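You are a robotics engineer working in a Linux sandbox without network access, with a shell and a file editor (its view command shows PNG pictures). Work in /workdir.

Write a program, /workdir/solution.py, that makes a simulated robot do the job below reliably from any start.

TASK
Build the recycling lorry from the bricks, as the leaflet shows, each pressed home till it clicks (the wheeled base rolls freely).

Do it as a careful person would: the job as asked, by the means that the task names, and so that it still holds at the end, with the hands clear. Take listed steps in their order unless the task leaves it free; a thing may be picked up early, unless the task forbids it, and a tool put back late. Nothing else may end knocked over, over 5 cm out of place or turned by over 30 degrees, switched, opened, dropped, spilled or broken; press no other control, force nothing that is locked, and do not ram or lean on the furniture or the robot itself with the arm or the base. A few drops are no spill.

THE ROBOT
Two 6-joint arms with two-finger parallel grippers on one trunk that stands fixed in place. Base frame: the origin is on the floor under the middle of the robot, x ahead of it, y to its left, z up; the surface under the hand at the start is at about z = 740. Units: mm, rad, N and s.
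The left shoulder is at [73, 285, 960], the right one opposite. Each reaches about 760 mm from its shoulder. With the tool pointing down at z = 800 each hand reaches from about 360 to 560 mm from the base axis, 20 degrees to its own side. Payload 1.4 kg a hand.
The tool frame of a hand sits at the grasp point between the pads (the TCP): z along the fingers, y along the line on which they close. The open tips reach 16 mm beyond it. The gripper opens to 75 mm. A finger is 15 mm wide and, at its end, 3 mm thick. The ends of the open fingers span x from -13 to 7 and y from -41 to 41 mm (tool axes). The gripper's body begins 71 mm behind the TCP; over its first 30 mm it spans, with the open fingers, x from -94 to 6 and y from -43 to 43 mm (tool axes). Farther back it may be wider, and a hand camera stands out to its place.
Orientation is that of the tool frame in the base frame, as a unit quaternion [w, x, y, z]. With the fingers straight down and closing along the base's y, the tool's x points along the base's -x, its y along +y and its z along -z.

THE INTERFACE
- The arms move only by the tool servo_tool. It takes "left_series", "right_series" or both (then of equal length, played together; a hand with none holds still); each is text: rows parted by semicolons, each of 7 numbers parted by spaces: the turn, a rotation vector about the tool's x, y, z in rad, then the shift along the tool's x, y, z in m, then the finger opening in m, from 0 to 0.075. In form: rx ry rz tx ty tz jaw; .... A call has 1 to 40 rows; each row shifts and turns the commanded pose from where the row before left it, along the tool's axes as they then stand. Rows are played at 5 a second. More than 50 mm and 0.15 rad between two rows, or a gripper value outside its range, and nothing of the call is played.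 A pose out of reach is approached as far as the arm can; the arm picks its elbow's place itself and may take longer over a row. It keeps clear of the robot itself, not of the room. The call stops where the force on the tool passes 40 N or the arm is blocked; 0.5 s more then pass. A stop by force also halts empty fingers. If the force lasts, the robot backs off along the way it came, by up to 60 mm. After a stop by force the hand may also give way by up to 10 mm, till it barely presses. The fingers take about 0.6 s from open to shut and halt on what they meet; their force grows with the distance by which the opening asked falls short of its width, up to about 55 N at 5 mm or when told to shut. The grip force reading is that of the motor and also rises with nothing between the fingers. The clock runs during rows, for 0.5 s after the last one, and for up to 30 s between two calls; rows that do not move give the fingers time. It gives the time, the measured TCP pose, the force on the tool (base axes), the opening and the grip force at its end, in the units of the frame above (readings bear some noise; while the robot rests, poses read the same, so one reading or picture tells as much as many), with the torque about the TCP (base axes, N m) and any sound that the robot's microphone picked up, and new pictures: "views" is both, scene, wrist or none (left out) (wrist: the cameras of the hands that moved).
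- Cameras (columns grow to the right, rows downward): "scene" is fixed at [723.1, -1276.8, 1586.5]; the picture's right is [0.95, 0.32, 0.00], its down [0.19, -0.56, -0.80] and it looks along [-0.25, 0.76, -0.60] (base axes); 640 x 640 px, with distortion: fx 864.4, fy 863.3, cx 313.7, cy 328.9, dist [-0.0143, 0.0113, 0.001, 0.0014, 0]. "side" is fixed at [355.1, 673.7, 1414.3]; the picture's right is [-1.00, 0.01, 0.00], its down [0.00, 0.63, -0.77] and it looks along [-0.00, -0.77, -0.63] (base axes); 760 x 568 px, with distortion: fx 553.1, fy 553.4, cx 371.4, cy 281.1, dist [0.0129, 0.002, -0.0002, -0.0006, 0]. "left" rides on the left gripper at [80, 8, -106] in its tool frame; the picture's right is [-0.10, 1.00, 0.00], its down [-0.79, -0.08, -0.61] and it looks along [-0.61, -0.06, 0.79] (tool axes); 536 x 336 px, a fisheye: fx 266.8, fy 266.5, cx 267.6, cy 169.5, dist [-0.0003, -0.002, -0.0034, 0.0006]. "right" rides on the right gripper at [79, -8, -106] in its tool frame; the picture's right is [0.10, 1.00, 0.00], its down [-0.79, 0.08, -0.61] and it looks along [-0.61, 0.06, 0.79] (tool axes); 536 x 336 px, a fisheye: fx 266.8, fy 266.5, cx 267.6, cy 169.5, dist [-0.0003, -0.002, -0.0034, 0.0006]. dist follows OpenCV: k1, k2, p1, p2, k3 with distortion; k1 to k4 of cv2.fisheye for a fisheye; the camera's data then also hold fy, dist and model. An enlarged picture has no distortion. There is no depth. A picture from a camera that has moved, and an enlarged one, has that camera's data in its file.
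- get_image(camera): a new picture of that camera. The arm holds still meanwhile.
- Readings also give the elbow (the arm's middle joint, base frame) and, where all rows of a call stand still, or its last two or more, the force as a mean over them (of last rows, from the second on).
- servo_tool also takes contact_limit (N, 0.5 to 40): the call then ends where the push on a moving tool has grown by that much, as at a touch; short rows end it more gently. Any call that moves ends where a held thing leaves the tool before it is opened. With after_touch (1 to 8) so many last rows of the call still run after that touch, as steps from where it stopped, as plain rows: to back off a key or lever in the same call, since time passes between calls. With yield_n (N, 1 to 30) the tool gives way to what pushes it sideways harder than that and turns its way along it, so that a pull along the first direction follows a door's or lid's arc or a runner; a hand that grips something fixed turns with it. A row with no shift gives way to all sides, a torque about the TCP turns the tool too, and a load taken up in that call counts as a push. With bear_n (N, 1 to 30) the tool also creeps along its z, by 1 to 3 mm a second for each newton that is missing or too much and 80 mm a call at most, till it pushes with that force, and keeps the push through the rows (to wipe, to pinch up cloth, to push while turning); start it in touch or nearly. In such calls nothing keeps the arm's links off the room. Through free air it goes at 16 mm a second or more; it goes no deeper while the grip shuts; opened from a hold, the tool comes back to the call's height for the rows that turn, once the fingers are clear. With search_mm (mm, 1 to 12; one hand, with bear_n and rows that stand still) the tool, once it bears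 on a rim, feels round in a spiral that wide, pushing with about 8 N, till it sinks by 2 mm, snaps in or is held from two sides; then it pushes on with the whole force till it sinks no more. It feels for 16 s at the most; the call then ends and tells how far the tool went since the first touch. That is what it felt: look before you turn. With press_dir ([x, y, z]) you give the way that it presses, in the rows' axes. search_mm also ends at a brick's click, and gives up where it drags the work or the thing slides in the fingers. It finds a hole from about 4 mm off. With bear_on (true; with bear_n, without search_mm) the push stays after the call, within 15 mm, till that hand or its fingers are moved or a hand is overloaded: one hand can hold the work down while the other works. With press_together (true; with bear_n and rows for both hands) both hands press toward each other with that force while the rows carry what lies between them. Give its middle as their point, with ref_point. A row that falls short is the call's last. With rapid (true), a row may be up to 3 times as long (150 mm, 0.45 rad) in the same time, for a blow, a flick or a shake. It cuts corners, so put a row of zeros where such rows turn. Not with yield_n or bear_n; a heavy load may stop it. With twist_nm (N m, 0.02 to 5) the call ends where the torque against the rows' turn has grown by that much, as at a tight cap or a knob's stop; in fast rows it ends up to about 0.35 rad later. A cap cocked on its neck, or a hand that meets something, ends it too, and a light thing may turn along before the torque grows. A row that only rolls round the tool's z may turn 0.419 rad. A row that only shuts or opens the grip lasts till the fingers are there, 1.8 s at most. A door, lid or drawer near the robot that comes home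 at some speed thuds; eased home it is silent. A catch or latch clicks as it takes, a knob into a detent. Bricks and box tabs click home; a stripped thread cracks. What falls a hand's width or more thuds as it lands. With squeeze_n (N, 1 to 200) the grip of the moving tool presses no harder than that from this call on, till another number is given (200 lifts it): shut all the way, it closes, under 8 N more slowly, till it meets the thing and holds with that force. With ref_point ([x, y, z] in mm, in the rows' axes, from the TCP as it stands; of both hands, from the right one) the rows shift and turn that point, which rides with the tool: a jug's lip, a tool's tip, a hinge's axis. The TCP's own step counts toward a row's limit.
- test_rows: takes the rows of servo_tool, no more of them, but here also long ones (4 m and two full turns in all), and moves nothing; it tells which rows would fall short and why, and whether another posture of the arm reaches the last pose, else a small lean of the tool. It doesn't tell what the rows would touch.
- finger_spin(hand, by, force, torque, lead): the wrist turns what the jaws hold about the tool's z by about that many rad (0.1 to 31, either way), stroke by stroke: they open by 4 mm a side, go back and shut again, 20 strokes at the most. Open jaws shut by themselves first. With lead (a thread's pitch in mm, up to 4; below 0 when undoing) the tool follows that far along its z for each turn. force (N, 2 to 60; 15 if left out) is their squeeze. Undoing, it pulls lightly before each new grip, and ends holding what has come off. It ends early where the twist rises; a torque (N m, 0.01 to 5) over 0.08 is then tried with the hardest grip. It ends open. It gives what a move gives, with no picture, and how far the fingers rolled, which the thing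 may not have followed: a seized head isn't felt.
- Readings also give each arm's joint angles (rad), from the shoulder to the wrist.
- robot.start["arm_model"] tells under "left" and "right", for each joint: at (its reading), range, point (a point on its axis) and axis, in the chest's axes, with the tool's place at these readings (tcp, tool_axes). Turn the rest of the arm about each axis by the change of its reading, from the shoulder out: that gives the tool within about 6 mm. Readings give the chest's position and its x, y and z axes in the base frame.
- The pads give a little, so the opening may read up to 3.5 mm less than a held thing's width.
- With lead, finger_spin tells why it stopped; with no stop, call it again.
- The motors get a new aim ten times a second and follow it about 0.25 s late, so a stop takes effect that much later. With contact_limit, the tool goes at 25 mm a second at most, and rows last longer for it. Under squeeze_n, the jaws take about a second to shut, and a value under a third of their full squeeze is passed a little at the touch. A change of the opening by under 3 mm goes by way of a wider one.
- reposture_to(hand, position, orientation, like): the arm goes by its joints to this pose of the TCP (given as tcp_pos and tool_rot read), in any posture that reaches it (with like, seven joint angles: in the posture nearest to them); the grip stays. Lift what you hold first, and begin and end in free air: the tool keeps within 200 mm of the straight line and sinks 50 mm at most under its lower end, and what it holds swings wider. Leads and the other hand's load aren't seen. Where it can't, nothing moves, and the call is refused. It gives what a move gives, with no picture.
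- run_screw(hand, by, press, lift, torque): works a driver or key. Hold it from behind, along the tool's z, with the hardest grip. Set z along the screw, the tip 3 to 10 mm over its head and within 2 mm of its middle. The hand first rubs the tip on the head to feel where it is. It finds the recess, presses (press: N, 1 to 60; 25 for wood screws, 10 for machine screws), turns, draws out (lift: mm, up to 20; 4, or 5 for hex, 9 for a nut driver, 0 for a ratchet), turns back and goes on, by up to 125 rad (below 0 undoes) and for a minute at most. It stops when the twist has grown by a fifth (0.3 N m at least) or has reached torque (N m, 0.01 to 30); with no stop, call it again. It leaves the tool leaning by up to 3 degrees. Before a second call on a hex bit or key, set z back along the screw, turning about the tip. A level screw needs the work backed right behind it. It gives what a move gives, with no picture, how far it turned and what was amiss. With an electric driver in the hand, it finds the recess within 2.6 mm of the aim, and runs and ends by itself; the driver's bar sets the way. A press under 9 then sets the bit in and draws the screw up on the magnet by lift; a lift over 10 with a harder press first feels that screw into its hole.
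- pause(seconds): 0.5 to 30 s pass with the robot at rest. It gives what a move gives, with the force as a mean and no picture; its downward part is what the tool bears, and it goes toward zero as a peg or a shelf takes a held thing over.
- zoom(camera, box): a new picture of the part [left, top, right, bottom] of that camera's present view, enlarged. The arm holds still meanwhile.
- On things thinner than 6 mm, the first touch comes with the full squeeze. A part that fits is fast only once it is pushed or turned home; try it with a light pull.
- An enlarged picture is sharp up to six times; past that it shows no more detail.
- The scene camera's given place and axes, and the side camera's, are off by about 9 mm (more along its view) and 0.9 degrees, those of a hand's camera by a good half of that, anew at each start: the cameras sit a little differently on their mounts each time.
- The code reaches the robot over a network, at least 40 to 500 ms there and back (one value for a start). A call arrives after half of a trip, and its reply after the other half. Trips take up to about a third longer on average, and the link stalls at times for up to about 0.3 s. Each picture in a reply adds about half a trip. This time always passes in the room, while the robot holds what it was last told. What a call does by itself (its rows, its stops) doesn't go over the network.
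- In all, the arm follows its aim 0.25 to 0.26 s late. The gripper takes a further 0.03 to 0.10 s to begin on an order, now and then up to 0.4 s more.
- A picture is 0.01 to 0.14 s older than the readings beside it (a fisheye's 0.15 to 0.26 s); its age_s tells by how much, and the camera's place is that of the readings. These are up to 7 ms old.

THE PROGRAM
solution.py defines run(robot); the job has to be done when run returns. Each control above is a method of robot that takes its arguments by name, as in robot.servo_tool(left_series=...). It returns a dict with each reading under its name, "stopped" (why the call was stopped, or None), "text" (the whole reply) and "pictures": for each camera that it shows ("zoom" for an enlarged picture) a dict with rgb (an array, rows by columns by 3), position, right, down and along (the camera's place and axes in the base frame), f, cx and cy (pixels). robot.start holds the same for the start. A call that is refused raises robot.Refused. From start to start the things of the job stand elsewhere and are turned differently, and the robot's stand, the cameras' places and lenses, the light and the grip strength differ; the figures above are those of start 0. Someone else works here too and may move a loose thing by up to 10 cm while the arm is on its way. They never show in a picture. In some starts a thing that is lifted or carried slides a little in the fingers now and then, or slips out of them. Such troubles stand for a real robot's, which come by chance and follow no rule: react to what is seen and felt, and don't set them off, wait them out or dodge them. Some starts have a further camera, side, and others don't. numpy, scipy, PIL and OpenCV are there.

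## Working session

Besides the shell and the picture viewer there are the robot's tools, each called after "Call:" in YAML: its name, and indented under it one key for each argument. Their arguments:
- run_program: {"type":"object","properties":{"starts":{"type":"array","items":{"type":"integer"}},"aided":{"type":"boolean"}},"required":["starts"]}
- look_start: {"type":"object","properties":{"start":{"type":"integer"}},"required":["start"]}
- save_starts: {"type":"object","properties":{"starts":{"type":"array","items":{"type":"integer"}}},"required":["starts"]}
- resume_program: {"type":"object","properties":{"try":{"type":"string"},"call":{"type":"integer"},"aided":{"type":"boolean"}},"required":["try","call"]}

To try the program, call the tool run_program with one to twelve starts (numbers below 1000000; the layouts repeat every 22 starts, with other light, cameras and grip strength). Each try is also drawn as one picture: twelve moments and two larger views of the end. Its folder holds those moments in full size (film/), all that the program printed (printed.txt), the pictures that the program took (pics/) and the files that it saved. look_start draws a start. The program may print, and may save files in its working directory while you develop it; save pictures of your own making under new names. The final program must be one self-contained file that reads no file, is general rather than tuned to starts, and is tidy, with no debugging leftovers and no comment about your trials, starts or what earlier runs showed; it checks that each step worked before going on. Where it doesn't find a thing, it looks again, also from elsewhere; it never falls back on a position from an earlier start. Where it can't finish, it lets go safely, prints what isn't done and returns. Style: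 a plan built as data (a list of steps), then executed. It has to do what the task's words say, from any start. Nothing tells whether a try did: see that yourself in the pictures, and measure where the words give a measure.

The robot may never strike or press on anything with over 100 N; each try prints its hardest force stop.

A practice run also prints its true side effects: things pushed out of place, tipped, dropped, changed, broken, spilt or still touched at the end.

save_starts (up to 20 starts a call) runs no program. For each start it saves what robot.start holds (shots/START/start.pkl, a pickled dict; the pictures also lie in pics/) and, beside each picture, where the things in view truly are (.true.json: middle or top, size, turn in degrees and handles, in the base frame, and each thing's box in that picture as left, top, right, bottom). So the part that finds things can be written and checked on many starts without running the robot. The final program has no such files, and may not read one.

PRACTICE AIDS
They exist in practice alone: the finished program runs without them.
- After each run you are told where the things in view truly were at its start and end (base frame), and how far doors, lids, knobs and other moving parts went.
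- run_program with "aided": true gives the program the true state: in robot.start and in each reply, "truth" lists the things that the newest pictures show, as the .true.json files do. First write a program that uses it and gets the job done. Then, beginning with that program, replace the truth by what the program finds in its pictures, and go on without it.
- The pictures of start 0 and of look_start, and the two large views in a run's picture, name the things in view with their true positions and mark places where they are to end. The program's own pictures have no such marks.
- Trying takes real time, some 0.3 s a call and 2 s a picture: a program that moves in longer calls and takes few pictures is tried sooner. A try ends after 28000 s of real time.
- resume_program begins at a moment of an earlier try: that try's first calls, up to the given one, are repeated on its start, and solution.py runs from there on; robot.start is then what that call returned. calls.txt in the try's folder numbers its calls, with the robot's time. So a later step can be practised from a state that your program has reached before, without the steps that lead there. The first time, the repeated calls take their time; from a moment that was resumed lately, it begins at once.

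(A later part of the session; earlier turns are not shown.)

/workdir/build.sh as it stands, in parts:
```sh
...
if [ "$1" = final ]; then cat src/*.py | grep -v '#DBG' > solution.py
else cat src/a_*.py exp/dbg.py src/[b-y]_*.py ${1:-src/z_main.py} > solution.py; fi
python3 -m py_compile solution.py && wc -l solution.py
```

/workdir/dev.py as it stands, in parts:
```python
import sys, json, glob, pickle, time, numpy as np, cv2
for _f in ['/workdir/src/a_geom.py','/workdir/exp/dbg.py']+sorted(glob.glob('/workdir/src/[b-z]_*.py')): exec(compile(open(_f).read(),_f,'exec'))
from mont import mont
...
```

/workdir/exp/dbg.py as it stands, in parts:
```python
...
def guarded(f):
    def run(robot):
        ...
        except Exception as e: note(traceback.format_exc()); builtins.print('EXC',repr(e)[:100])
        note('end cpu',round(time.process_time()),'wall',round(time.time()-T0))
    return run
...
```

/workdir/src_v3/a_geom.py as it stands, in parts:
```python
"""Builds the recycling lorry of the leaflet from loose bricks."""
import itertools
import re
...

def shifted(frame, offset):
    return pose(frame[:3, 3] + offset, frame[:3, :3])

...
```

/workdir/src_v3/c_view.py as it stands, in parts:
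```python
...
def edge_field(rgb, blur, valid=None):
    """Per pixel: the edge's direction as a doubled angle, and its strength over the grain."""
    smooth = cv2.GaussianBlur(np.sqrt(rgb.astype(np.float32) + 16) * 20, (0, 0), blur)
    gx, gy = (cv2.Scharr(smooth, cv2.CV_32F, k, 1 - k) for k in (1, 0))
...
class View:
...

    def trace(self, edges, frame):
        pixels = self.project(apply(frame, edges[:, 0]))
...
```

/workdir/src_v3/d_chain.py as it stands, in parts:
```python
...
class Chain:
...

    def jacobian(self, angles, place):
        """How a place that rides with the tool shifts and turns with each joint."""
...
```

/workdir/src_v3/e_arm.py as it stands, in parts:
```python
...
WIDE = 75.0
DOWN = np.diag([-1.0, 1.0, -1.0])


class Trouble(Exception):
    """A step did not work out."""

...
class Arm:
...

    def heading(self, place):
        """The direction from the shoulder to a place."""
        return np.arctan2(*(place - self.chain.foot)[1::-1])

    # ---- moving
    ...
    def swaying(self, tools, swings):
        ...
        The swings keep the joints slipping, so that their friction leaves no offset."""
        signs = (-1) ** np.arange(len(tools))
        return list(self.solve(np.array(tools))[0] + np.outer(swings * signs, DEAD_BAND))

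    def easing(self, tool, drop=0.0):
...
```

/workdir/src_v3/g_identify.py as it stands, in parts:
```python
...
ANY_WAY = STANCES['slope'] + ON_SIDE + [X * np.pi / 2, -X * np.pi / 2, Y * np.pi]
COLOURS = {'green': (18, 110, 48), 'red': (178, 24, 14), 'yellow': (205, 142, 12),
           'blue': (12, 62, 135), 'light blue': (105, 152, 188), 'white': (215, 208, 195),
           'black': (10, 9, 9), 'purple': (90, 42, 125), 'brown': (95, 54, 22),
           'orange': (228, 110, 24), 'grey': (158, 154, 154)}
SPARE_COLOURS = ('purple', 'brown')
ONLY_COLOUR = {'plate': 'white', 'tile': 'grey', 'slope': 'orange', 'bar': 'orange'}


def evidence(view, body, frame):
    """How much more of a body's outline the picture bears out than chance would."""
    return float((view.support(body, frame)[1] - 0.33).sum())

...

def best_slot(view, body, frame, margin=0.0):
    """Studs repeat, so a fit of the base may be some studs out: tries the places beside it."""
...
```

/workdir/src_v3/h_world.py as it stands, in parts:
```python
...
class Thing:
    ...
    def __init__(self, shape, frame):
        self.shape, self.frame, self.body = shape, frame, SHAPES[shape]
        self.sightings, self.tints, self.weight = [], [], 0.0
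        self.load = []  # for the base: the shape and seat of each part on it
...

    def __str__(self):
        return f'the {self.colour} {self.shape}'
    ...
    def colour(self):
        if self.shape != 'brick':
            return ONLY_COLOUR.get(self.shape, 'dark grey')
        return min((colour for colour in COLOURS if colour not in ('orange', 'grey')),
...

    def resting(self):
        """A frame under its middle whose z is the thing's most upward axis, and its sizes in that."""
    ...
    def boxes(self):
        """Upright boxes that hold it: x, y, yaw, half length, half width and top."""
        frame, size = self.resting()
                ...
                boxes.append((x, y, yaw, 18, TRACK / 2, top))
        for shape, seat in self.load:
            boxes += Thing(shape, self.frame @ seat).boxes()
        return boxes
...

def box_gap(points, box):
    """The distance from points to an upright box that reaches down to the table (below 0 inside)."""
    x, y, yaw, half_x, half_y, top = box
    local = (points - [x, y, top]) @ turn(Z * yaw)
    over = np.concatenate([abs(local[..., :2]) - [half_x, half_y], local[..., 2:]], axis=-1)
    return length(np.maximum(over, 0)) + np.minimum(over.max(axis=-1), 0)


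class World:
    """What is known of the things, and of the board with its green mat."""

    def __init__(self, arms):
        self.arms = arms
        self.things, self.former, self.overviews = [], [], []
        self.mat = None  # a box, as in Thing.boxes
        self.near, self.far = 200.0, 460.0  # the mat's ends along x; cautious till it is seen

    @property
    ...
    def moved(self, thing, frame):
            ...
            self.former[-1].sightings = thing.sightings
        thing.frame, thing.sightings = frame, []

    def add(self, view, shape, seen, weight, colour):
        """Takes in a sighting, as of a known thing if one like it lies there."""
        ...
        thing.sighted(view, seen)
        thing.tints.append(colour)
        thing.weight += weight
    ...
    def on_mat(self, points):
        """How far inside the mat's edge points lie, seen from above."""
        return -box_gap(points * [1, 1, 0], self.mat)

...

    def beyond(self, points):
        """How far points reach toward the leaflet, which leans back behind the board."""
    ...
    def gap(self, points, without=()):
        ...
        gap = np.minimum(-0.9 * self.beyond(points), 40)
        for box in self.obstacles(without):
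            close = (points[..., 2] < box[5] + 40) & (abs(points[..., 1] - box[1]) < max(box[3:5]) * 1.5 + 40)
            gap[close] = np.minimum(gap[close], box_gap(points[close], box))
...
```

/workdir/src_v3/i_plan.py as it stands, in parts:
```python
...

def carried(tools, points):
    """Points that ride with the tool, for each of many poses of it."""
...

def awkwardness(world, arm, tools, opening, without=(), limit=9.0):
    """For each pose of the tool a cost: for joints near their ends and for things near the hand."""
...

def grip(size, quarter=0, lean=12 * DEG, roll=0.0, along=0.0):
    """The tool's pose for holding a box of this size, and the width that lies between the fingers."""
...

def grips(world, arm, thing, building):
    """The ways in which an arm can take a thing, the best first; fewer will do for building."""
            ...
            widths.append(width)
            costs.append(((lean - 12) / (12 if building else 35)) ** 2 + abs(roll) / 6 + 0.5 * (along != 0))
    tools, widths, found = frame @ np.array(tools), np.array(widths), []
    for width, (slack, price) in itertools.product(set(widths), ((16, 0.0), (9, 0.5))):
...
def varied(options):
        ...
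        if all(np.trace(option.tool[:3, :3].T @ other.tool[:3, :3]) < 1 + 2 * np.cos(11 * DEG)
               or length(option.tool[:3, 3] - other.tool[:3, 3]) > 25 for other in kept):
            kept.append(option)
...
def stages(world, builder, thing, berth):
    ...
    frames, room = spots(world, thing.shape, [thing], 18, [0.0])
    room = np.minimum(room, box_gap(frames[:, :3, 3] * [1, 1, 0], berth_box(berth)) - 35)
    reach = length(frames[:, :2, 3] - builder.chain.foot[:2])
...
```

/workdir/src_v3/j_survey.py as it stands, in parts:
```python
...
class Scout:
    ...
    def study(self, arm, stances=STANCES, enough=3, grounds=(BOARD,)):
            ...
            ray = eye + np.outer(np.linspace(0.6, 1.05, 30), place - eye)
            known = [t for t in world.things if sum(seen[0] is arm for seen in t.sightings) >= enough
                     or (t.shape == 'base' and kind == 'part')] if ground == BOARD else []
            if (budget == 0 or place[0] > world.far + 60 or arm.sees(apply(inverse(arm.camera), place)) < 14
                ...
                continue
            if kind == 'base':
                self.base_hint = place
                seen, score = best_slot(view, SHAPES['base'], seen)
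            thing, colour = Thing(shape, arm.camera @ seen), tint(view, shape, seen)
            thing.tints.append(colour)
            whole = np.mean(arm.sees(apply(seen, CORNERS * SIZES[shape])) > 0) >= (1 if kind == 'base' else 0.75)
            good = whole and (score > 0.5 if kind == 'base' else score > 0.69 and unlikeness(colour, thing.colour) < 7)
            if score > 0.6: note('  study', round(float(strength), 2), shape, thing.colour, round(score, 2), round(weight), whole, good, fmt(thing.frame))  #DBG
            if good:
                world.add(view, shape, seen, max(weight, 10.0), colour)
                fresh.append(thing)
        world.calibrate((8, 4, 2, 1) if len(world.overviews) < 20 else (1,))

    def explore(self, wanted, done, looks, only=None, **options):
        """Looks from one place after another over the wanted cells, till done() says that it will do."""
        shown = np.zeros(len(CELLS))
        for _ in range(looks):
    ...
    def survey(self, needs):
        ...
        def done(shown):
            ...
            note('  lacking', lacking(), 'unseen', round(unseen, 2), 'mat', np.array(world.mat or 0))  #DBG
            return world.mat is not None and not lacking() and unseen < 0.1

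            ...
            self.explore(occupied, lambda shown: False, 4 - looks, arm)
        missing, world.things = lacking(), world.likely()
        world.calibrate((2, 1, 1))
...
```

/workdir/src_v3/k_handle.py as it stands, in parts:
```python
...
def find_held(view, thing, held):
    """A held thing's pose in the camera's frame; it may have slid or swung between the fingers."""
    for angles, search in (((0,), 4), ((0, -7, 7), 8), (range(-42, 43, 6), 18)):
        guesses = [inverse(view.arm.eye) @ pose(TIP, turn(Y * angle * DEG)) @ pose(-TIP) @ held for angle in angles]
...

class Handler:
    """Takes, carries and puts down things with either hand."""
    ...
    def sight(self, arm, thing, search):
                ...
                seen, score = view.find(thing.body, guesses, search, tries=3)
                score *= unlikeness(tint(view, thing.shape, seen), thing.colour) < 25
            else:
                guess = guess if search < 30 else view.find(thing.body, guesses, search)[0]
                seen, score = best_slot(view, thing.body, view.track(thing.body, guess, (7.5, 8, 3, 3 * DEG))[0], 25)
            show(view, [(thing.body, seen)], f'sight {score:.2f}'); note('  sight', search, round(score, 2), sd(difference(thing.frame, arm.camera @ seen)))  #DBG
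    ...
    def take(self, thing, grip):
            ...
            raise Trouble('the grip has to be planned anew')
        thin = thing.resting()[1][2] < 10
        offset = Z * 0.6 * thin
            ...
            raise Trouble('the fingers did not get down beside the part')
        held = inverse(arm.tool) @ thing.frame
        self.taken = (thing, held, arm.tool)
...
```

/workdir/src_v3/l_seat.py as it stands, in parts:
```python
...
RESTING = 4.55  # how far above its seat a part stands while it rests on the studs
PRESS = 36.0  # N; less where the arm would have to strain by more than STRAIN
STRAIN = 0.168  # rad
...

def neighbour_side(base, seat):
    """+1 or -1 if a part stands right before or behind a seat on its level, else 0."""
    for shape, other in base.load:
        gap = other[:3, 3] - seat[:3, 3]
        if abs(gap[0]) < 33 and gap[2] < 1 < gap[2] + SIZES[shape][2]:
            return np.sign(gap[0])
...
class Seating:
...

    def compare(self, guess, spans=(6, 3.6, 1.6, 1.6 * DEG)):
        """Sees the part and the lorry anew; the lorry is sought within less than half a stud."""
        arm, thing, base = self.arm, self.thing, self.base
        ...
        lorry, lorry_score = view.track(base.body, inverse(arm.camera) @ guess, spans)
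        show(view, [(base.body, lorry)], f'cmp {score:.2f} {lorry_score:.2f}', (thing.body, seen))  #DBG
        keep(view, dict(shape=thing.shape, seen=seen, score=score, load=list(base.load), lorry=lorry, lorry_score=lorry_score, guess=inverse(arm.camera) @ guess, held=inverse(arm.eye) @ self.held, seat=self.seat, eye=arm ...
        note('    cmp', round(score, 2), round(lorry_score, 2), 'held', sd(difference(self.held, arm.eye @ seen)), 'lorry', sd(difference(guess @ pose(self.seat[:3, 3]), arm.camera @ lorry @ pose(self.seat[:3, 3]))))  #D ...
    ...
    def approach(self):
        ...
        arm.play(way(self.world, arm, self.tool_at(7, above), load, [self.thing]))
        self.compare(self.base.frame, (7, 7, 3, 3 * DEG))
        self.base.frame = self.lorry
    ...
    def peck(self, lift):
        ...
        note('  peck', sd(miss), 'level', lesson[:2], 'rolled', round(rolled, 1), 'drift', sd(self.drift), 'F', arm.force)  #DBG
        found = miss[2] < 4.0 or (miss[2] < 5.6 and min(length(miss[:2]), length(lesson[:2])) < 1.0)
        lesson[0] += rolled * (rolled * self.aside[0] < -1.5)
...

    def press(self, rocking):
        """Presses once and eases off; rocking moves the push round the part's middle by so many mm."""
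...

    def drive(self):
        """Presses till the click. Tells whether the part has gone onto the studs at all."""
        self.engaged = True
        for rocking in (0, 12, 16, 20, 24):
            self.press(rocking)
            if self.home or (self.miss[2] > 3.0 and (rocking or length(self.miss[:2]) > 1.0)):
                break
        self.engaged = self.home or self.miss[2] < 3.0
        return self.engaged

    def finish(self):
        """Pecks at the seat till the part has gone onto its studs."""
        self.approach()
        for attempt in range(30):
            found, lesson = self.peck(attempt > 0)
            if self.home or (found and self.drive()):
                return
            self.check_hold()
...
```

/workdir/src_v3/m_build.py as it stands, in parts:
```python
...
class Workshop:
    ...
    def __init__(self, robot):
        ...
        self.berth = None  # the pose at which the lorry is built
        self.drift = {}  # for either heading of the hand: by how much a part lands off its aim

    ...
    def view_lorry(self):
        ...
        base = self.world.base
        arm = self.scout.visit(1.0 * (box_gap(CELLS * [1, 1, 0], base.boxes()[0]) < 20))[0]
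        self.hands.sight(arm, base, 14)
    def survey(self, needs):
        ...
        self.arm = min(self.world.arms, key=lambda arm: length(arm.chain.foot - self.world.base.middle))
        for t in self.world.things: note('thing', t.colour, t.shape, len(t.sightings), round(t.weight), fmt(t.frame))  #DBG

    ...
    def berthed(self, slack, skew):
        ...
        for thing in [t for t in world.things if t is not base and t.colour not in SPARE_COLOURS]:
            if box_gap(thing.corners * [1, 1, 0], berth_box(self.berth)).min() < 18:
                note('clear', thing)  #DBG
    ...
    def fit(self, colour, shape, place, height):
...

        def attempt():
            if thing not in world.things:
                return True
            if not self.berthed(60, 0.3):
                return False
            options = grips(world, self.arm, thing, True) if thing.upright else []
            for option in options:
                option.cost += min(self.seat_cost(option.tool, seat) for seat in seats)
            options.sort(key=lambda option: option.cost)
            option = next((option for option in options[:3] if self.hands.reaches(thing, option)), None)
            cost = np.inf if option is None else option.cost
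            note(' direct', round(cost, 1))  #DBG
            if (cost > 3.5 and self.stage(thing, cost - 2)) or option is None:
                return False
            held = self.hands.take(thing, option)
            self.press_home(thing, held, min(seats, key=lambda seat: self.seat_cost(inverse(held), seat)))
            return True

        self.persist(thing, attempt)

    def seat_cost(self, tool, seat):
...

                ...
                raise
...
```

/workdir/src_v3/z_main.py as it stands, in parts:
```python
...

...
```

```bash
cd /workdir; cat > p1.py <<'E'
import re
def sub(f,a,b,n=1):
    s=open('src/'+f).read()
    assert s.count(a)>=1, (f,a)
    assert n==0 or s.count(a)==n, (f,a,s.count(a))
    open('src/'+f,'w').write(s.replace(a,b))
def between(f,start,end,new):
    s=open('src/'+f).read(); i=s.index(start); j=s.index(end,i) if end else len(s)
    open('src/'+f,'w').write(s[:i]+new+s[j:])
E
cat > p2.py <<'E'
from p1 import *
sub('c_view.py','astype(np.float32) + 16) * 20','astype(np.float32) + 4) * 20')
sub('c_view.py','''    def trace(self, edges, frame):''','''    def colour(self, points, least=1):
        """The colour at those of the points that are in view, if there are so many."""
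        pixels = self.project(points).round().astype(int)
        shown = ((pixels >= 0) & (pixels < self.size)).all(axis=1)
        for screen, margin in self.screens:
            shown &= ~screen.hides(points, np.zeros(3), margin)
        if shown.sum() < least:
            return None
        return np.median(self.rgb[pixels[shown, 1], pixels[shown, 0]], axis=0)

    def trace(self, edges, frame):''')

# geometry helpers that the arm needs too
sub('a_geom.py','''def shifted(frame, offset):''','''def carried(frames, points):
    """Points that ride with a frame, for each of many poses of it."""
    return points @ frames[:, :3, :3].transpose(0, 2, 1) + frames[:, None, :3, 3]


def shifted(frame, offset):''')
s=open('src/a_geom.py').read().rstrip('\n')
open('src/a_geom.py','w').write(s+'''


def box_gap(points, box):
    """The distance from points to an upright box that reaches down to the floor (below 0 inside).

    A box is given by x, y, yaw, half length, half width and top."""
    x, y, yaw, half_x, half_y, top = box
    local = (points - [x, y, top]) @ turn(Z * yaw)
    over = np.concatenate([abs(local[..., :2]) - [half_x, half_y], local[..., 2:]], axis=-1)
    return length(np.maximum(over, 0)) + np.minimum(over.max(axis=-1), 0)


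def side_gap(points, box):
    """The same as seen from above."""
    return box_gap(points * [1, 1, 0], box)
''')
between('h_world.py','def box_gap(points, box):','class World:','')
between('i_plan.py','def carried(tools, points):','def awkwardness','')

sub('d_chain.py','''    def jacobian(self''','''    def tools(self, angles):
        """The tool's pose for each of many sets of joint angles."""
        frames = np.eye(4)
        for changes, point, axis in zip((angles - self.rest).T, self.points, self.axes):
            steps = np.tile(np.eye(4), (len(changes), 1, 1))
            steps[:, :3, :3] = Rotation.from_rotvec(np.outer(changes, axis)).as_matrix()
            steps[:, :3, 3] = point - steps[:, :3, :3] @ point
            frames = frames @ steps
        return frames @ self.tool

    def jacobian(self''')
sub('e_arm.py','''DOWN = np.diag([-1.0, 1.0, -1.0])
''','''DOWN = np.diag([-1.0, 1.0, -1.0])
PLINTH = (0, 0, 0, 150, 449, 851)  # the box on which the trunk stands
HAND_BALLS = np.array([(-18, 30, -53, 49), (-18, -30, -53, 49), (-93, 51, -53, 20),
                       (-93, -51, -53, 20), (77, 0, -135, 37)])  # x, y, z and radius
''')
sub('e_arm.py','''    def heading(self, place):
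        """The direction from the shoulder to a place."""
        return np.arctan2(*(place - self.chain.foot)[1::-1])
''','''    def clearance(self, angles):
        """For each set of joint angles how far the hand stays from the robot's plinth."""
        middles = carried(self.chain.tools(angles), HAND_BALLS[:, :3])
        return (box_gap(middles, PLINTH) - HAND_BALLS[:, 3]).min(axis=1)
''')
sub('e_arm.py','''        signs = (-1) ** np.arange(len(tools))
        return list(self.solve(np.array(tools))[0] + np.outer(swings * signs, DEAD_BAND))
''','''        path = self.solve(np.array(tools))[0]
        aims = path + np.outer(swings * (-1) ** np.arange(len(path)), DEAD_BAND)
        cramped = self.clearance(aims) < np.minimum(self.clearance(path), 7)
        return list(np.where(cramped[:, None], path, aims))
''')

between('g_identify.py',"COLOURS = {",'def evidence','''COLOURS = {'green': (18, 110, 48), 'red': (178, 24, 14), 'yellow': (205, 142, 12),
           'blue': (12, 62, 135), 'light blue': (105, 152, 188), 'white': (215, 208, 195),
           'black': (10, 9, 9), 'purple': (90, 42, 125), 'brown': (95, 54, 22),
           'orange': (228, 110, 24), 'grey': (158, 154, 154), 'dark grey': (75, 73, 73)}
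NAMES = list(COLOURS)
PALETTES = {'brick': NAMES[:9], 'plate': ['white'], 'tile': ['grey'], 'slope': ['orange'],
            'bar': ['orange'], 'base': ['dark grey']}
SPARE_COLOURS = ('purple', 'brown')


''')
between('g_identify.py','def best_slot',None,'''def unlikeness(seen, shaded=False):
    """How badly each colour, lit more or less brightly and with some gloss, explains a seen one."""
    light, spread, gloss, grain = (0.55, 0.3, 14, 0.07) if shaded else (1.0, 0.18, 25, 0.045)
    noise, costs = 5 + grain * seen.max(), []
    for reference in light * np.array(list(COLOURS.values())):
        slopes = np.r_[np.c_[reference, np.ones(3)] / noise, np.diag([1 / spread, 1 / gloss])]
        misses = np.r_[(seen - reference) / noise, 0, 0 if shaded else 0.3]
        misses -= slopes @ np.linalg.lstsq(slopes, misses, rcond=None)[0]
        costs.append(misses @ misses)
    return np.array(costs)


def face_points(shape, axis, sign):
    """Points spread over the inner part of one of a part's faces."""
    shares = np.insert(list(itertools.product(np.linspace(-0.33, 0.33, 7), repeat=2)),
                       axis, 0.5 * np.sign(sign), axis=1)
    return (shares + Z / 2) * SIZES[shape]


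def colour_costs(view, shape, frame):
    """The unlikeness of each colour on a part's upward face and, if one shows well, on a side."""
    up, eye = (view.arm.camera_of(view) @ frame)[2, :3], unit(inverse(frame)[:3, 3])
    top = abs(up).argmax()
    side = (abs(eye) * (np.arange(3) != top)).argmax()
    faces = [(top, up[top])] + [(side, eye[side])] * int(abs(eye[side]) > 0.3)
    seen = [(view.colour(apply(frame, face_points(shape, *face))), face[0] == side) for face in faces]
    return np.reshape([unlikeness(*face) for face in seen if face[0] is not None], (-1, len(NAMES)))


def livery(view, base, frame):
    """How well the colours on top of the lorry bear out its pose, on the scale of evidence()."""
    merit = 0.0
    for part in base.tops():
        points = apply(part.seat, face_points(part.shape, 2, 1))
        points = points[~base.body.hides(points, inverse(frame)[:3, 3])]
        seen = view.colour(apply(frame, points), 20)
        if seen is not None:
            merit += 25 * (2.5 - np.log1p(unlikeness(seen)[NAMES.index(part.colour)]))
    return merit


def best_slot(view, base, frame, margin=0.0):
    """Studs repeat, so a fit of the base may be some studs out: tries the places beside it."""
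    shifts = (0 * X, X, -X, Y, -Y) + (2 * X, -2 * X) * bool(base.load)
    for _ in range(4):
        fits = [view.fit(base.body, frame @ pose(shift * PITCH), 1.0)[0] for shift in shifts]
        weights = np.array([evidence(view, base.body, fit) + livery(view, base, fit) for fit in fits])
        if margin: note('    slots', (weights - weights[0]).round(), round(weights[0]))  #DBG
        weights[0] += margin
        frame = fits[weights.argmax()]
        if weights.argmax() == 0:
            break
    return frame, view.score(base.body, frame)
''')

f='h_world.py'
between(f,"        self.sightings, self.tints, self.weight","    def __str__",'''        self.sightings, self.weight = [], 0.0
        self.misfits = np.where(np.isin(NAMES, PALETTES[shape]), 0.0, np.inf)  # of each colour
        self.seat = None  # its pose on the base, once it has been let go there
        self.load = []  # for the base: the parts on it
        self.tried = []  # the poses of the tool, in its own frame, at which a grip has failed
        self.lost = False

''')
between(f,"        if self.shape != 'brick':\n            return ONLY","    def resting",'''        return NAMES[self.misfits.argmin()]

    @property
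    def doubtful(self):
        """Whether another colour would explain the pictures nearly as well."""
        return np.diff(np.sort(self.misfits)[:2])[0] < 3

    def tops(self):
        """For the base: the topmost part in each of its places."""
        return list({part.seat[0, 3] // (2 * PITCH): part for part in self.load}.values())

''')
sub(f,'"""Upright boxes that hold it: x, y, yaw, half length, half width and top."""','"""Upright boxes that hold it."""')
sub(f,'''        for shape, seat in self.load:
            boxes += Thing(shape, self.frame @ seat).boxes()''','''        for part in self.load:
            boxes += Thing(part.shape, self.frame @ part.seat).boxes()''')
sub(f,"thing.frame, thing.sightings = frame, []","thing.frame, thing.sightings, thing.tried = frame, [], []")
sub(f,"    def add(self, view, shape, seen, weight, colour):",'''    def join(self, part):
        """Makes a part one with the lorry."""
        self.base.load.append(part)
        self.base.body = self.base.body.topped(part.body.moved(part.seat))
        self.things.remove(part)

    def add(self, view, shape, seen, weight, misfits):''')
sub(f,"thing.tints.append(colour)","thing.misfits += misfits")
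sub(f,"  # a box, as in Thing.boxes","  # a box")
between(f,"        return -box_gap(points * [1, 1, 0], self.mat)","    def beyond",'''        return -side_gap(points, self.mat)

    def sunk(self, points):
        """How deep points lie in the table or the board, whose edge is known to some mm only."""
        x, y, yaw, half_x, half_y, top = self.mat
        board = (x - 14 * np.cos(yaw), y - 14 * np.sin(yaw), yaw, half_x + 18, half_y + 4, top)
        inward = 0.35 * (8 - side_gap(points, board))
        return np.maximum(TABLE - points[..., 2], np.minimum(BOARD - points[..., 2], inward))

''')
sub(f,'''        for box in self.obstacles(without):
            floor = np.where(box_gap(points * [1, 1, 0], box) < 25,''','''        for box in [PLINTH] + self.obstacles(without):
            floor = np.where(side_gap(points, box) < 25,''')

f='i_plan.py'
between(f,'def awkwardness','def grip(','''def awkwardness(world, arm, tools, opening, without=(), limit=10.0):
    """For each pose of the tool a cost: for joints near their ends and for things near the hand."""
    angles, room = arm.solve(tools)
    clearance = arm.clearance(angles)
    cost = (np.maximum(0.3 - room, 0) / 0.15) ** 2 + (np.maximum(16 - clearance, 0) / 7) ** 2
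    cost[(room < 0.04) | (clearance < -2) | (cost > limit)] = np.inf
    possible, hand = np.flatnonzero(np.isfinite(cost)), hand_points(opening)
    for batch in np.array_split(possible, len(possible) // 200 + 1):
        points = carried(tools[batch], hand)
        gap = world.gap(points, without)
        sunk = world.sunk(points - np.outer(8 * (hand[:, 2] < -45), Z)).max(axis=1)
        cost[batch] += (np.maximum(5 - gap, 0) / 2.5) ** 2 + np.maximum(sunk - 0.8, 0) ** 2
    return cost


''')
sub(f,'''            costs.append(((lean - 12) / (12 if building else 35)) ** 2 + abs(roll) / 6 + 0.5 * (along != 0))
''','''            failures = sum(same_spots(frame @ tool, thing.frame @ old) for old in thing.tried)
            costs.append(((lean - 12) / (12 if building else 35)) ** 2 + abs(roll) / 6
                         + 0.5 * (along != 0) + 2 * failures)
''')
sub(f,'def grips(world','''def same_spots(tool, other):
    """Whether two poses of the tool put the fingertips down at much the same spots."""
    return abs(tool[:3, 1] @ other[:3, 1]) > 0.9 and length(apply(tool, TIP) - apply(other, TIP)) < 6


def grips(world''')
sub(f,"box_gap(frames[:, :3, 3] * [1, 1, 0], berth_box(berth))","side_gap(frames[:, :3, 3], berth_box(berth))")
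sub(f,"or length(option.tool[:3, 3] - other.tool[:3, 3]) > 25 for other in kept)","or length(option.tool[:3, 3] - other.tool[:3, 3]) > 12 for other in kept)")

f='j_survey.py'
between(f,"            if kind == 'base':\n                self.base_hint","        world.calibrate((8, 4",'''            if kind == 'base':
                self.base_hint = place
                seen, score = best_slot(view, Thing(shape, seen), seen)
            thing, costs = Thing(shape, arm.camera @ seen), colour_costs(view, shape, seen)
            thing.misfits += np.log1p(costs).sum(axis=0)
            faces = costs[:2 if score > 0.78 else 1, thing.misfits.argmin()]
            shown = np.mean(arm.sees(apply(seen, CORNERS * SIZES[shape])) > 0)
            if kind == 'base':
                good = shown == 1 and score > 0.5
            else:
                good = shown >= 0.75 and score > 0.69 and (faces < 7).any()
            if score > 0.6: note('  study', round(float(strength), 2), shape, thing.colour, round(score, 2), round(weight), shown, good, fmt(thing.frame), costs[:, thing.misfits.argmin()])  #DBG
            if good:
                world.add(view, shape, seen, max(weight, 10.0), thing.misfits)
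                fresh.append(thing)
''')
sub(f,"known = [t for t in world.things if sum(seen[0] is arm for seen in t.sightings) >= enough\n","known = [t for t in world.things if sum(seen[0] is arm for seen in t.sightings) >= enough + 2 * t.doubtful\n")
between(f,"            return world.mat is not None and not lacking()","        missing, world.things",'''            spares = {thing.colour for thing in world.likely()} >= set(SPARE_COLOURS)
            return world.mat is not None and not lacking() and unseen < (0.1 if spares else 0.01)

        def about(things):
            return sum(1.0 * (length(CELLS - thing.middle) < 30) for thing in things) + 0.02 * self.table()

        def doubtful():
            return [thing for thing in world.likely() if thing.doubtful]

        self.explore(self.table, done, 34)
        for arm in world.arms:
            looks = sum(overview.arm is arm for overview in world.overviews)
            self.explore(lambda: about(world.likely()), lambda shown: False, 4 - looks, arm)
        if doubtful():
            self.explore(lambda: about(doubtful()), lambda shown: not doubtful(), 4)
''')

f='k_handle.py'
between(f,"    for angles, search in (((0,), 4)","class Handler",'''    eye, best = view.arm.eye, (None, 0.0)
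    for angles, search, handicap in (((0,), 4, 0.0), ((0, -7, 7), 8, 0.04), (range(-42, 43, 6), 18, 0.1)):
        guesses = [inverse(eye) @ pose(TIP, turn(Y * angle * DEG)) @ pose(-TIP) @ held for angle in angles]
        seen, score = view.find(thing.body, guesses, search, 1.2 + 0.8 * (search > 4), tries=1 + search // 4)
        change = difference(held, eye @ seen)
        if score > 0.42 and length(change[:3]) < 2 and length(change[3:]) < 3 * DEG:
            return seen, score
        if abs((eye @ seen)[1, 3] - held[1, 3]) < 6:
            best = max(best, (seen, score - handicap), key=lambda fit: fit[1])
        if best[1] > 0.62:
            break
    if best[1] < 0.42:
        show(view, [(thing.body, seen)], f'not held {score:.2f}')  #DBG
        raise Trouble(f'{thing} is not in the hand as it should be')
    return best


''')
sub(f,"score *= unlikeness(tint(view, thing.shape, seen), thing.colour) < 25","score *= (colour_costs(view, thing.shape, seen)[:, thing.misfits.argmin()] < 20).any()")
sub(f,"best_slot(view, thing.body, view.track","best_slot(view, thing, view.track")
between(f,"        thin = thing.resting()[1][2] < 10","        held = inverse(arm.tool) @ thing.frame",'''        thing.tried.append(grip.tool)
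        thin = thing.resting()[1][2] < 10
        offset, opening = Z * 0.6 * thin, grip.opening
        for _ in range(4):
            arm.play(arm.easing(shifted(thing.frame @ grip.tool, -offset), drop), opening)
            self.sight(arm, thing, 5)
            miss = apply(arm.tool, TIP) - apply(thing.frame @ grip.tool, TIP)
            note('  at grip', miss, 'force', arm.force)  #DBG
            if length(miss[:2]) < 2.2 and -2 < miss[2] < (1.0 if thin else 2.0):
                break
            if thin and miss[2] > 1.5 and length(miss[:2]) < 3:
                opening = grip.width + 6
            offset, drop = np.clip(offset + 0.6 * miss, -3, 3), 0.0
        if length(miss[:2]) > 4.5 or miss[2] > (min(2.5 + 8 * tilt_of(thing.frame), 4.2) if thin else 6.0):
            raise Trouble('the fingers did not get down beside the part')
''')

f='l_seat.py'
between(f,"PRESS = 36.0","def neighbour_side",'''STRAIN = 0.168  # rad by which a joint may be strained in pressing
PRESSES = ((35, 0), (35, 12), (35, 16), (35, 20), (35, 24))  # force (N) and rocking (mm) of each try
BAR_PRESSES = ((14, 0), (18, 0), (22, 8), (26, 10), (30, 12))  # beyond the axle more would tip the lorry


def presses_for(part):
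    return BAR_PRESSES if part.shape == 'bar' else PRESSES


def pressing(arm, lorry, part, seat, force, rocking):
    """Joint aims that press a gripped part down once and ease off; rocking moves the push about."""
    narrow = part.shape == 'bar'
    spot = apply(lorry, seat[:3, 3] - 4 * X * narrow)
    onward = np.sign(lorry[:3, 0] @ (spot - arm.camera[:3, 3]))
    force = min(force, STRAIN / abs(arm.pushing(arm.angles, -Z, spot) - arm.angles).max())
    pushes = [(share * force, 0, 0) for share in (0.3, 0.55, 0.85, 1)]
    for x, y in ((1, 0), (0, 1.3), (-0.8, 0), (0, -1.3), (1, 0)) * bool(rocking):
        pushes += [(force, rocking * x * (0.25 if narrow else 1), rocking * y)] * 2
    pushes += [(share * force, 0, 0) for share in (1, 1, 0.6, 0.33)] + [(5, -5, 0), (3, -5, 0)]
    return [arm.pushing(arm.angles, -Z * push, spot + lorry[:3, :2] @ [onward * (5 + x), y])
            for push, x, y in pushes]


''')
sub(f,'''    for shape, other in base.load:
        gap = other[:3, 3] - seat[:3, 3]
        if abs(gap[0]) < 33 and gap[2] < 1 < gap[2] + SIZES[shape][2]:''','''    for other in base.load:
        gap = other.seat[:3, 3] - seat[:3, 3]
        if abs(gap[0]) < 33 and gap[2] < 1 < gap[2] + SIZES[other.shape][2]:''')
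sub(f,'''    def compare(self, guess, spans=(6, 3.6, 1.6, 1.6 * DEG)):
        """Sees the part and the lorry anew; the lorry is sought within less than half a stud."""''','''    def compare(self, guess, spans=(6, 3.6, 1.6, 1.6 * DEG), recount=False):
        """Sees the part and the lorry anew; unless studs are recounted, within half a stud."""''')
sub(f,'''        show(view, [(base.body, lorry)], f'cmp''','''        if recount:
            lorry, lorry_score = best_slot(view, base, lorry, 40)
        show(view, [(base.body, lorry)], f'cmp''')
sub(f,"load=list(base.load)","load=[(p.shape, p.seat, p.colour) for p in base.load]")
sub(f,"self.compare(self.base.frame, (7, 7, 3, 3 * DEG))","self.compare(self.base.frame, (7, 7, 3, 3 * DEG), recount=True)")
sub(f,"found = miss[2] < 4.0 or (miss[2] < 5.6 and min(length(miss[:2]), length(lesson[:2])) < 1.0)",
 """off = min(length(miss[:2]), length(lesson[:2]))
        found = miss[2] < 5.6 and off < (1.5 if miss[2] < 4.0 else 1.0) or miss[2] < 2.5 and off < 4""")
between(f,"    def press(self, rocking):","    def finish",'''    def drive(self):
        """Presses till the click. Tells whether the part has gone onto the studs at all."""
        arm, self.engaged = self.arm, True
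        for force, rocking in presses_for(self.thing):
            lorry = inverse(arm.tool) @ self.lorry @ pose(Z * max(self.miss[2], 0) / 2)
            self.play(pressing(arm, self.base.frame, self.thing, self.seat, force, rocking))
            if self.home:
                note('  pressed', force, rocking, self.home, sd(self.miss), 'F', arm.force)  #DBG
                return True
            self.compare(arm.tool @ lorry, (3, 1.2, 2.4, 0))
            note('  pressed', force, rocking, self.home, sd(self.miss), 'F', arm.force)  #DBG
            if self.miss[2] > 3.0 and (rocking or length(self.miss[:2]) > 1.0):
                self.engaged = False
                break
        return self.engaged

''')

f='m_build.py'
sub(f,"        self.drift = {}","        self.unheard = 0  # how many parts on the lorry have not been heard to click\n        self.drift = {}")
sub(f,"box_gap(CELLS * [1, 1, 0], base.boxes()[0])","side_gap(CELLS, base.boxes()[0])")
sub(f,"box_gap(thing.corners * [1, 1, 0], berth_box(self.berth))","side_gap(thing.corners, berth_box(self.berth))")
sub(f,"len(t.sightings), round(t.weight), fmt(t.frame))","len(t.sightings), round(t.weight), fmt(t.frame), np.diff(np.sort(t.misfits)[:2]).round(1))")
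between(f,"        def attempt():\n            if thing not in world.things","    def seat_cost",'''        def attempt():
            if thing.seat is None:
                self.bring(thing, seats)
            if thing.seat is not None and thing not in base.load:
                self.verify(thing)
            return thing in base.load

        self.persist(thing, attempt, 16)
        self.secure()

    def bring(self, thing, seats):
        """Takes a part to one of its seats, or else makes that easier for the next attempt."""
        if not self.berthed(60, 0.3):
            return
        options = grips(self.world, self.arm, thing, True) if thing.upright else []
        askew = SIZES[thing.shape][2] < 10 and abs(thing.frame[2, 1]) > 0.07
        for option in options:
            option.cost += min(self.seat_cost(option.tool, seat) for seat in seats) + 6 * askew
        options.sort(key=lambda option: option.cost)
        option = next((option for option in options[:3] if self.hands.reaches(thing, option)), None)
        cost = np.inf if option is None else option.cost
        note(' direct', round(cost, 1))  #DBG
        if (cost > 3.5 and self.stage(thing, cost - 2)) or option is None:
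            return
        held = self.hands.take(thing, option)
        self.press_home(thing, held, min(seats, key=lambda seat: self.seat_cost(inverse(held), seat)))

''')
between(f,"        base.load.append((thing.shape, seat))",None,'''        thing.seat = seat
        world.moved(base, base.frame)
        world.moved(thing, base.frame @ seat)
        if seating.home:
            world.join(thing)
        arm.play([arm.aim], WIDE)
        self.hands.rise(arm, 80)
        self.hands.sight(arm, base, 6)
        note('  DONE home', seating.home, self.link.clicks, 'off berth', sd(difference(self.berth, base.frame)))  #DBG

    def hover(self, part):
        """Brings the open hand over a part on the lorry; gives the pose at which it would grip it."""
        arm, base = self.arm, self.world.base
        tool = min((grip(SIZES[part.shape], quarter)[0] for quarter in (0, 2)),
                   key=lambda tool: self.seat_cost(tool, part.seat))
        self.scout.engage(arm)
        arm.play(way(self.world, arm, shifted(base.frame @ part.seat @ tool, Z * 45)), 64)
        self.hands.sight(arm, base, 14)
        return base.frame @ part.seat @ tool

    def verify(self, part):
        """A part that was let go without a click counts as fitted if it is seen on its studs."""
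        self.hover(part)
        seat, part.seat = part.seat, None
        self.world.moved(part, self.world.base.frame @ seat)
        miss = self.hands.sight(self.arm, part, 5)
        note('  verify', sd(miss))  #DBG
        if length(miss[:2]) < 2.5 and miss[2] < 3.0:
            part.seat = seat
            self.world.join(part)

    def press_again(self, part):
        """Grips a part that is on its studs and presses it once more."""
        arm, base, clicks = self.arm, self.world.base, self.link.clicks
        arm.play(arm.easing(shifted(self.hover(part), Z * 1.5), 45))
        try:
            arm.play([arm.aim], 20)
            for force, rocking in presses_for(part)[1:4]:
                if self.link.clicks <= clicks and arm.opening > 42:
                    arm.play(pressing(arm, base.frame, part, part.seat, force, rocking))
        finally:
            arm.play([arm.aim], WIDE)
        self.hands.rise(arm, 80)
        self.hands.sight(arm, base, 6)
        note('  pressed again', part, self.link.clicks)  #DBG
        return True

    def secure(self):
        """If a click is missing, or a part has popped loose, the topmost parts are pressed again."""
        base = self.world.base
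        for part in sorted(base.tops(), key=lambda part: abs(part.seat - base.load[-1].seat)[0, 3]):
            if self.link.clicks + self.unheard < len(base.load):
                with contextlib.suppress(Trouble):
                    self.persist(base, lambda: self.press_again(part), 3)
        self.unheard = max(len(base.load) - self.link.clicks, 0)

    def inspect(self):
        """Every part must have clicked home and stayed so."""
        self.unheard = 0
        self.secure()
        if self.unheard:
            raise Trouble(f'{self.unheard} of the parts were not heard to click home')

    def rest(self):
        """Lets go of what may be held, and takes both hands out of the way."""
        for arm in self.world.arms:
            with contextlib.suppress(Trouble):
                if arm.jaw == 0:
                    self.persist(None, lambda: True, 3)
            for _ in range(3):
                with contextlib.suppress(Trouble):
                    arm.play([arm.aim], WIDE)
                    self.scout.park(arm)
                    break
''')
sub('a_geom.py','import itertools','import contextlib\nimport itertools')
between('z_main.py',"SHORT = (","@guarded","")
sub('z_main.py',"    if os.getcwd().endswith(SHORT): steps = steps[:2] + [('fit', *p) for p in SHORT_PARTS] + steps[-1:]  #DBG\n","")
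E
python3 p2.py && sed -i "s/note('end cpu',round(time.process_time()),'wall',round(time.time()-T0))/import resource; note('end cpu',round(time.process_time()),'wall',round(time.time()-T0),'rss',resource.getrusage(0).ru_maxrss\/\/1024)/" exp/dbg.py && ./build.sh; grep -n 'tint\|ONLY_COLOUR\|\.ground\|heading(\|hardest_push\|PRESS\b' src/*.py; cat t32.py
```

```text
2194 solution.py
# offline planner check on the true layouts
from dev import *
import cProfile
class R(FakeRobot):
    def test_rows(self,**k): return {'text':''}
def truth_world(s):
    st=pickle.load(open(f'shots/{s}/start.pkl','rb')); w=Workshop(R(st)); W=w.world; tr={}
    for f in glob.glob(f'shots/{s}/pics/*.true.json'):
        for t in json.load(open(f)).get('things',[]): tr[(t['name'],tuple(t['centre']))]=t
    for t in tr.values():
        sh='base' if 'base' in t['name'] else 'slope' if 'slop' in t['name'] else 'tile' if 'tile' in t['name'] else 'brick'
        th=Thing(sh,flat(*t['centre'][:2],max(t['foot_top_z'][0],749 if t['tilt']>0 else 0),(t['yaw']+(0 if sh in('base','slope') else 90))*DEG)); th.weight=1
        th.tints=[np.array(COLOURS.get(t['name'].split(' two')[0],(0,0,0)),float)]; W.things.append(th)
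    xs=[t.middle[0] for t in W.things if abs(t.frame[2,3]-749)<1]; W.far=max(xs)+22; W.near=W.far-258; W.mat=(W.far-129,-190,0,129,385,749); w.arm=W.arms[1]
    return w
if __name__=='__main__':
  for s in map(int,sys.argv[1:]):
    w=truth_world(s); W=w.world; t0=time.time(); f,c=berths(W,w.arm); w.berth=f[0]; t1=time.time()
    g=grips(W,w.arm,W.base,False)
    line=f'{s} far {W.far:.0f} base {W.base.middle[:2]} -> {f[0][:2,3].round()} {yaw_of(f[0])/DEG:.0f} c{c[0]:.1f} g{g[0].cost if g else 99:.1f} |'; W.base.frame=f[0]
    def fake_take(thing,o): w.last=o; return inverse(o.tool)
    def fake_put(arm,thing,held,targets,costs):
        cost,tool,target=releases(W,arm,thing,held,w.last.width+10,targets,costs); w.res=f'{arm.side[0]}{w.last.cost:.0f}+{cost:.0f}'; thing.frame=target
    w.hands.reaches=lambda *a:True; w.hands.take,w.hands.put=fake_take,fake_put; note=lambda *a:None
    for th in sorted([t for t in W.things if t is not W.base],key=lambda t:length(t.middle-W.base.middle)):
        for hop in range(4):
            g=grips(W,w.arm,th,True); cost=g[0].cost if g else np.inf
            if cost>3.5 and w.stage(th,cost-2): line+=' '+w.res
            else: break
        line+='.' if cost<=3.5 else f' !{cost:.0f}{th.middle[:2].round()}'; W.things.remove(th)
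    print(line,f't {t1-t0:.1f} {time.time()-t1:.1f}')
```

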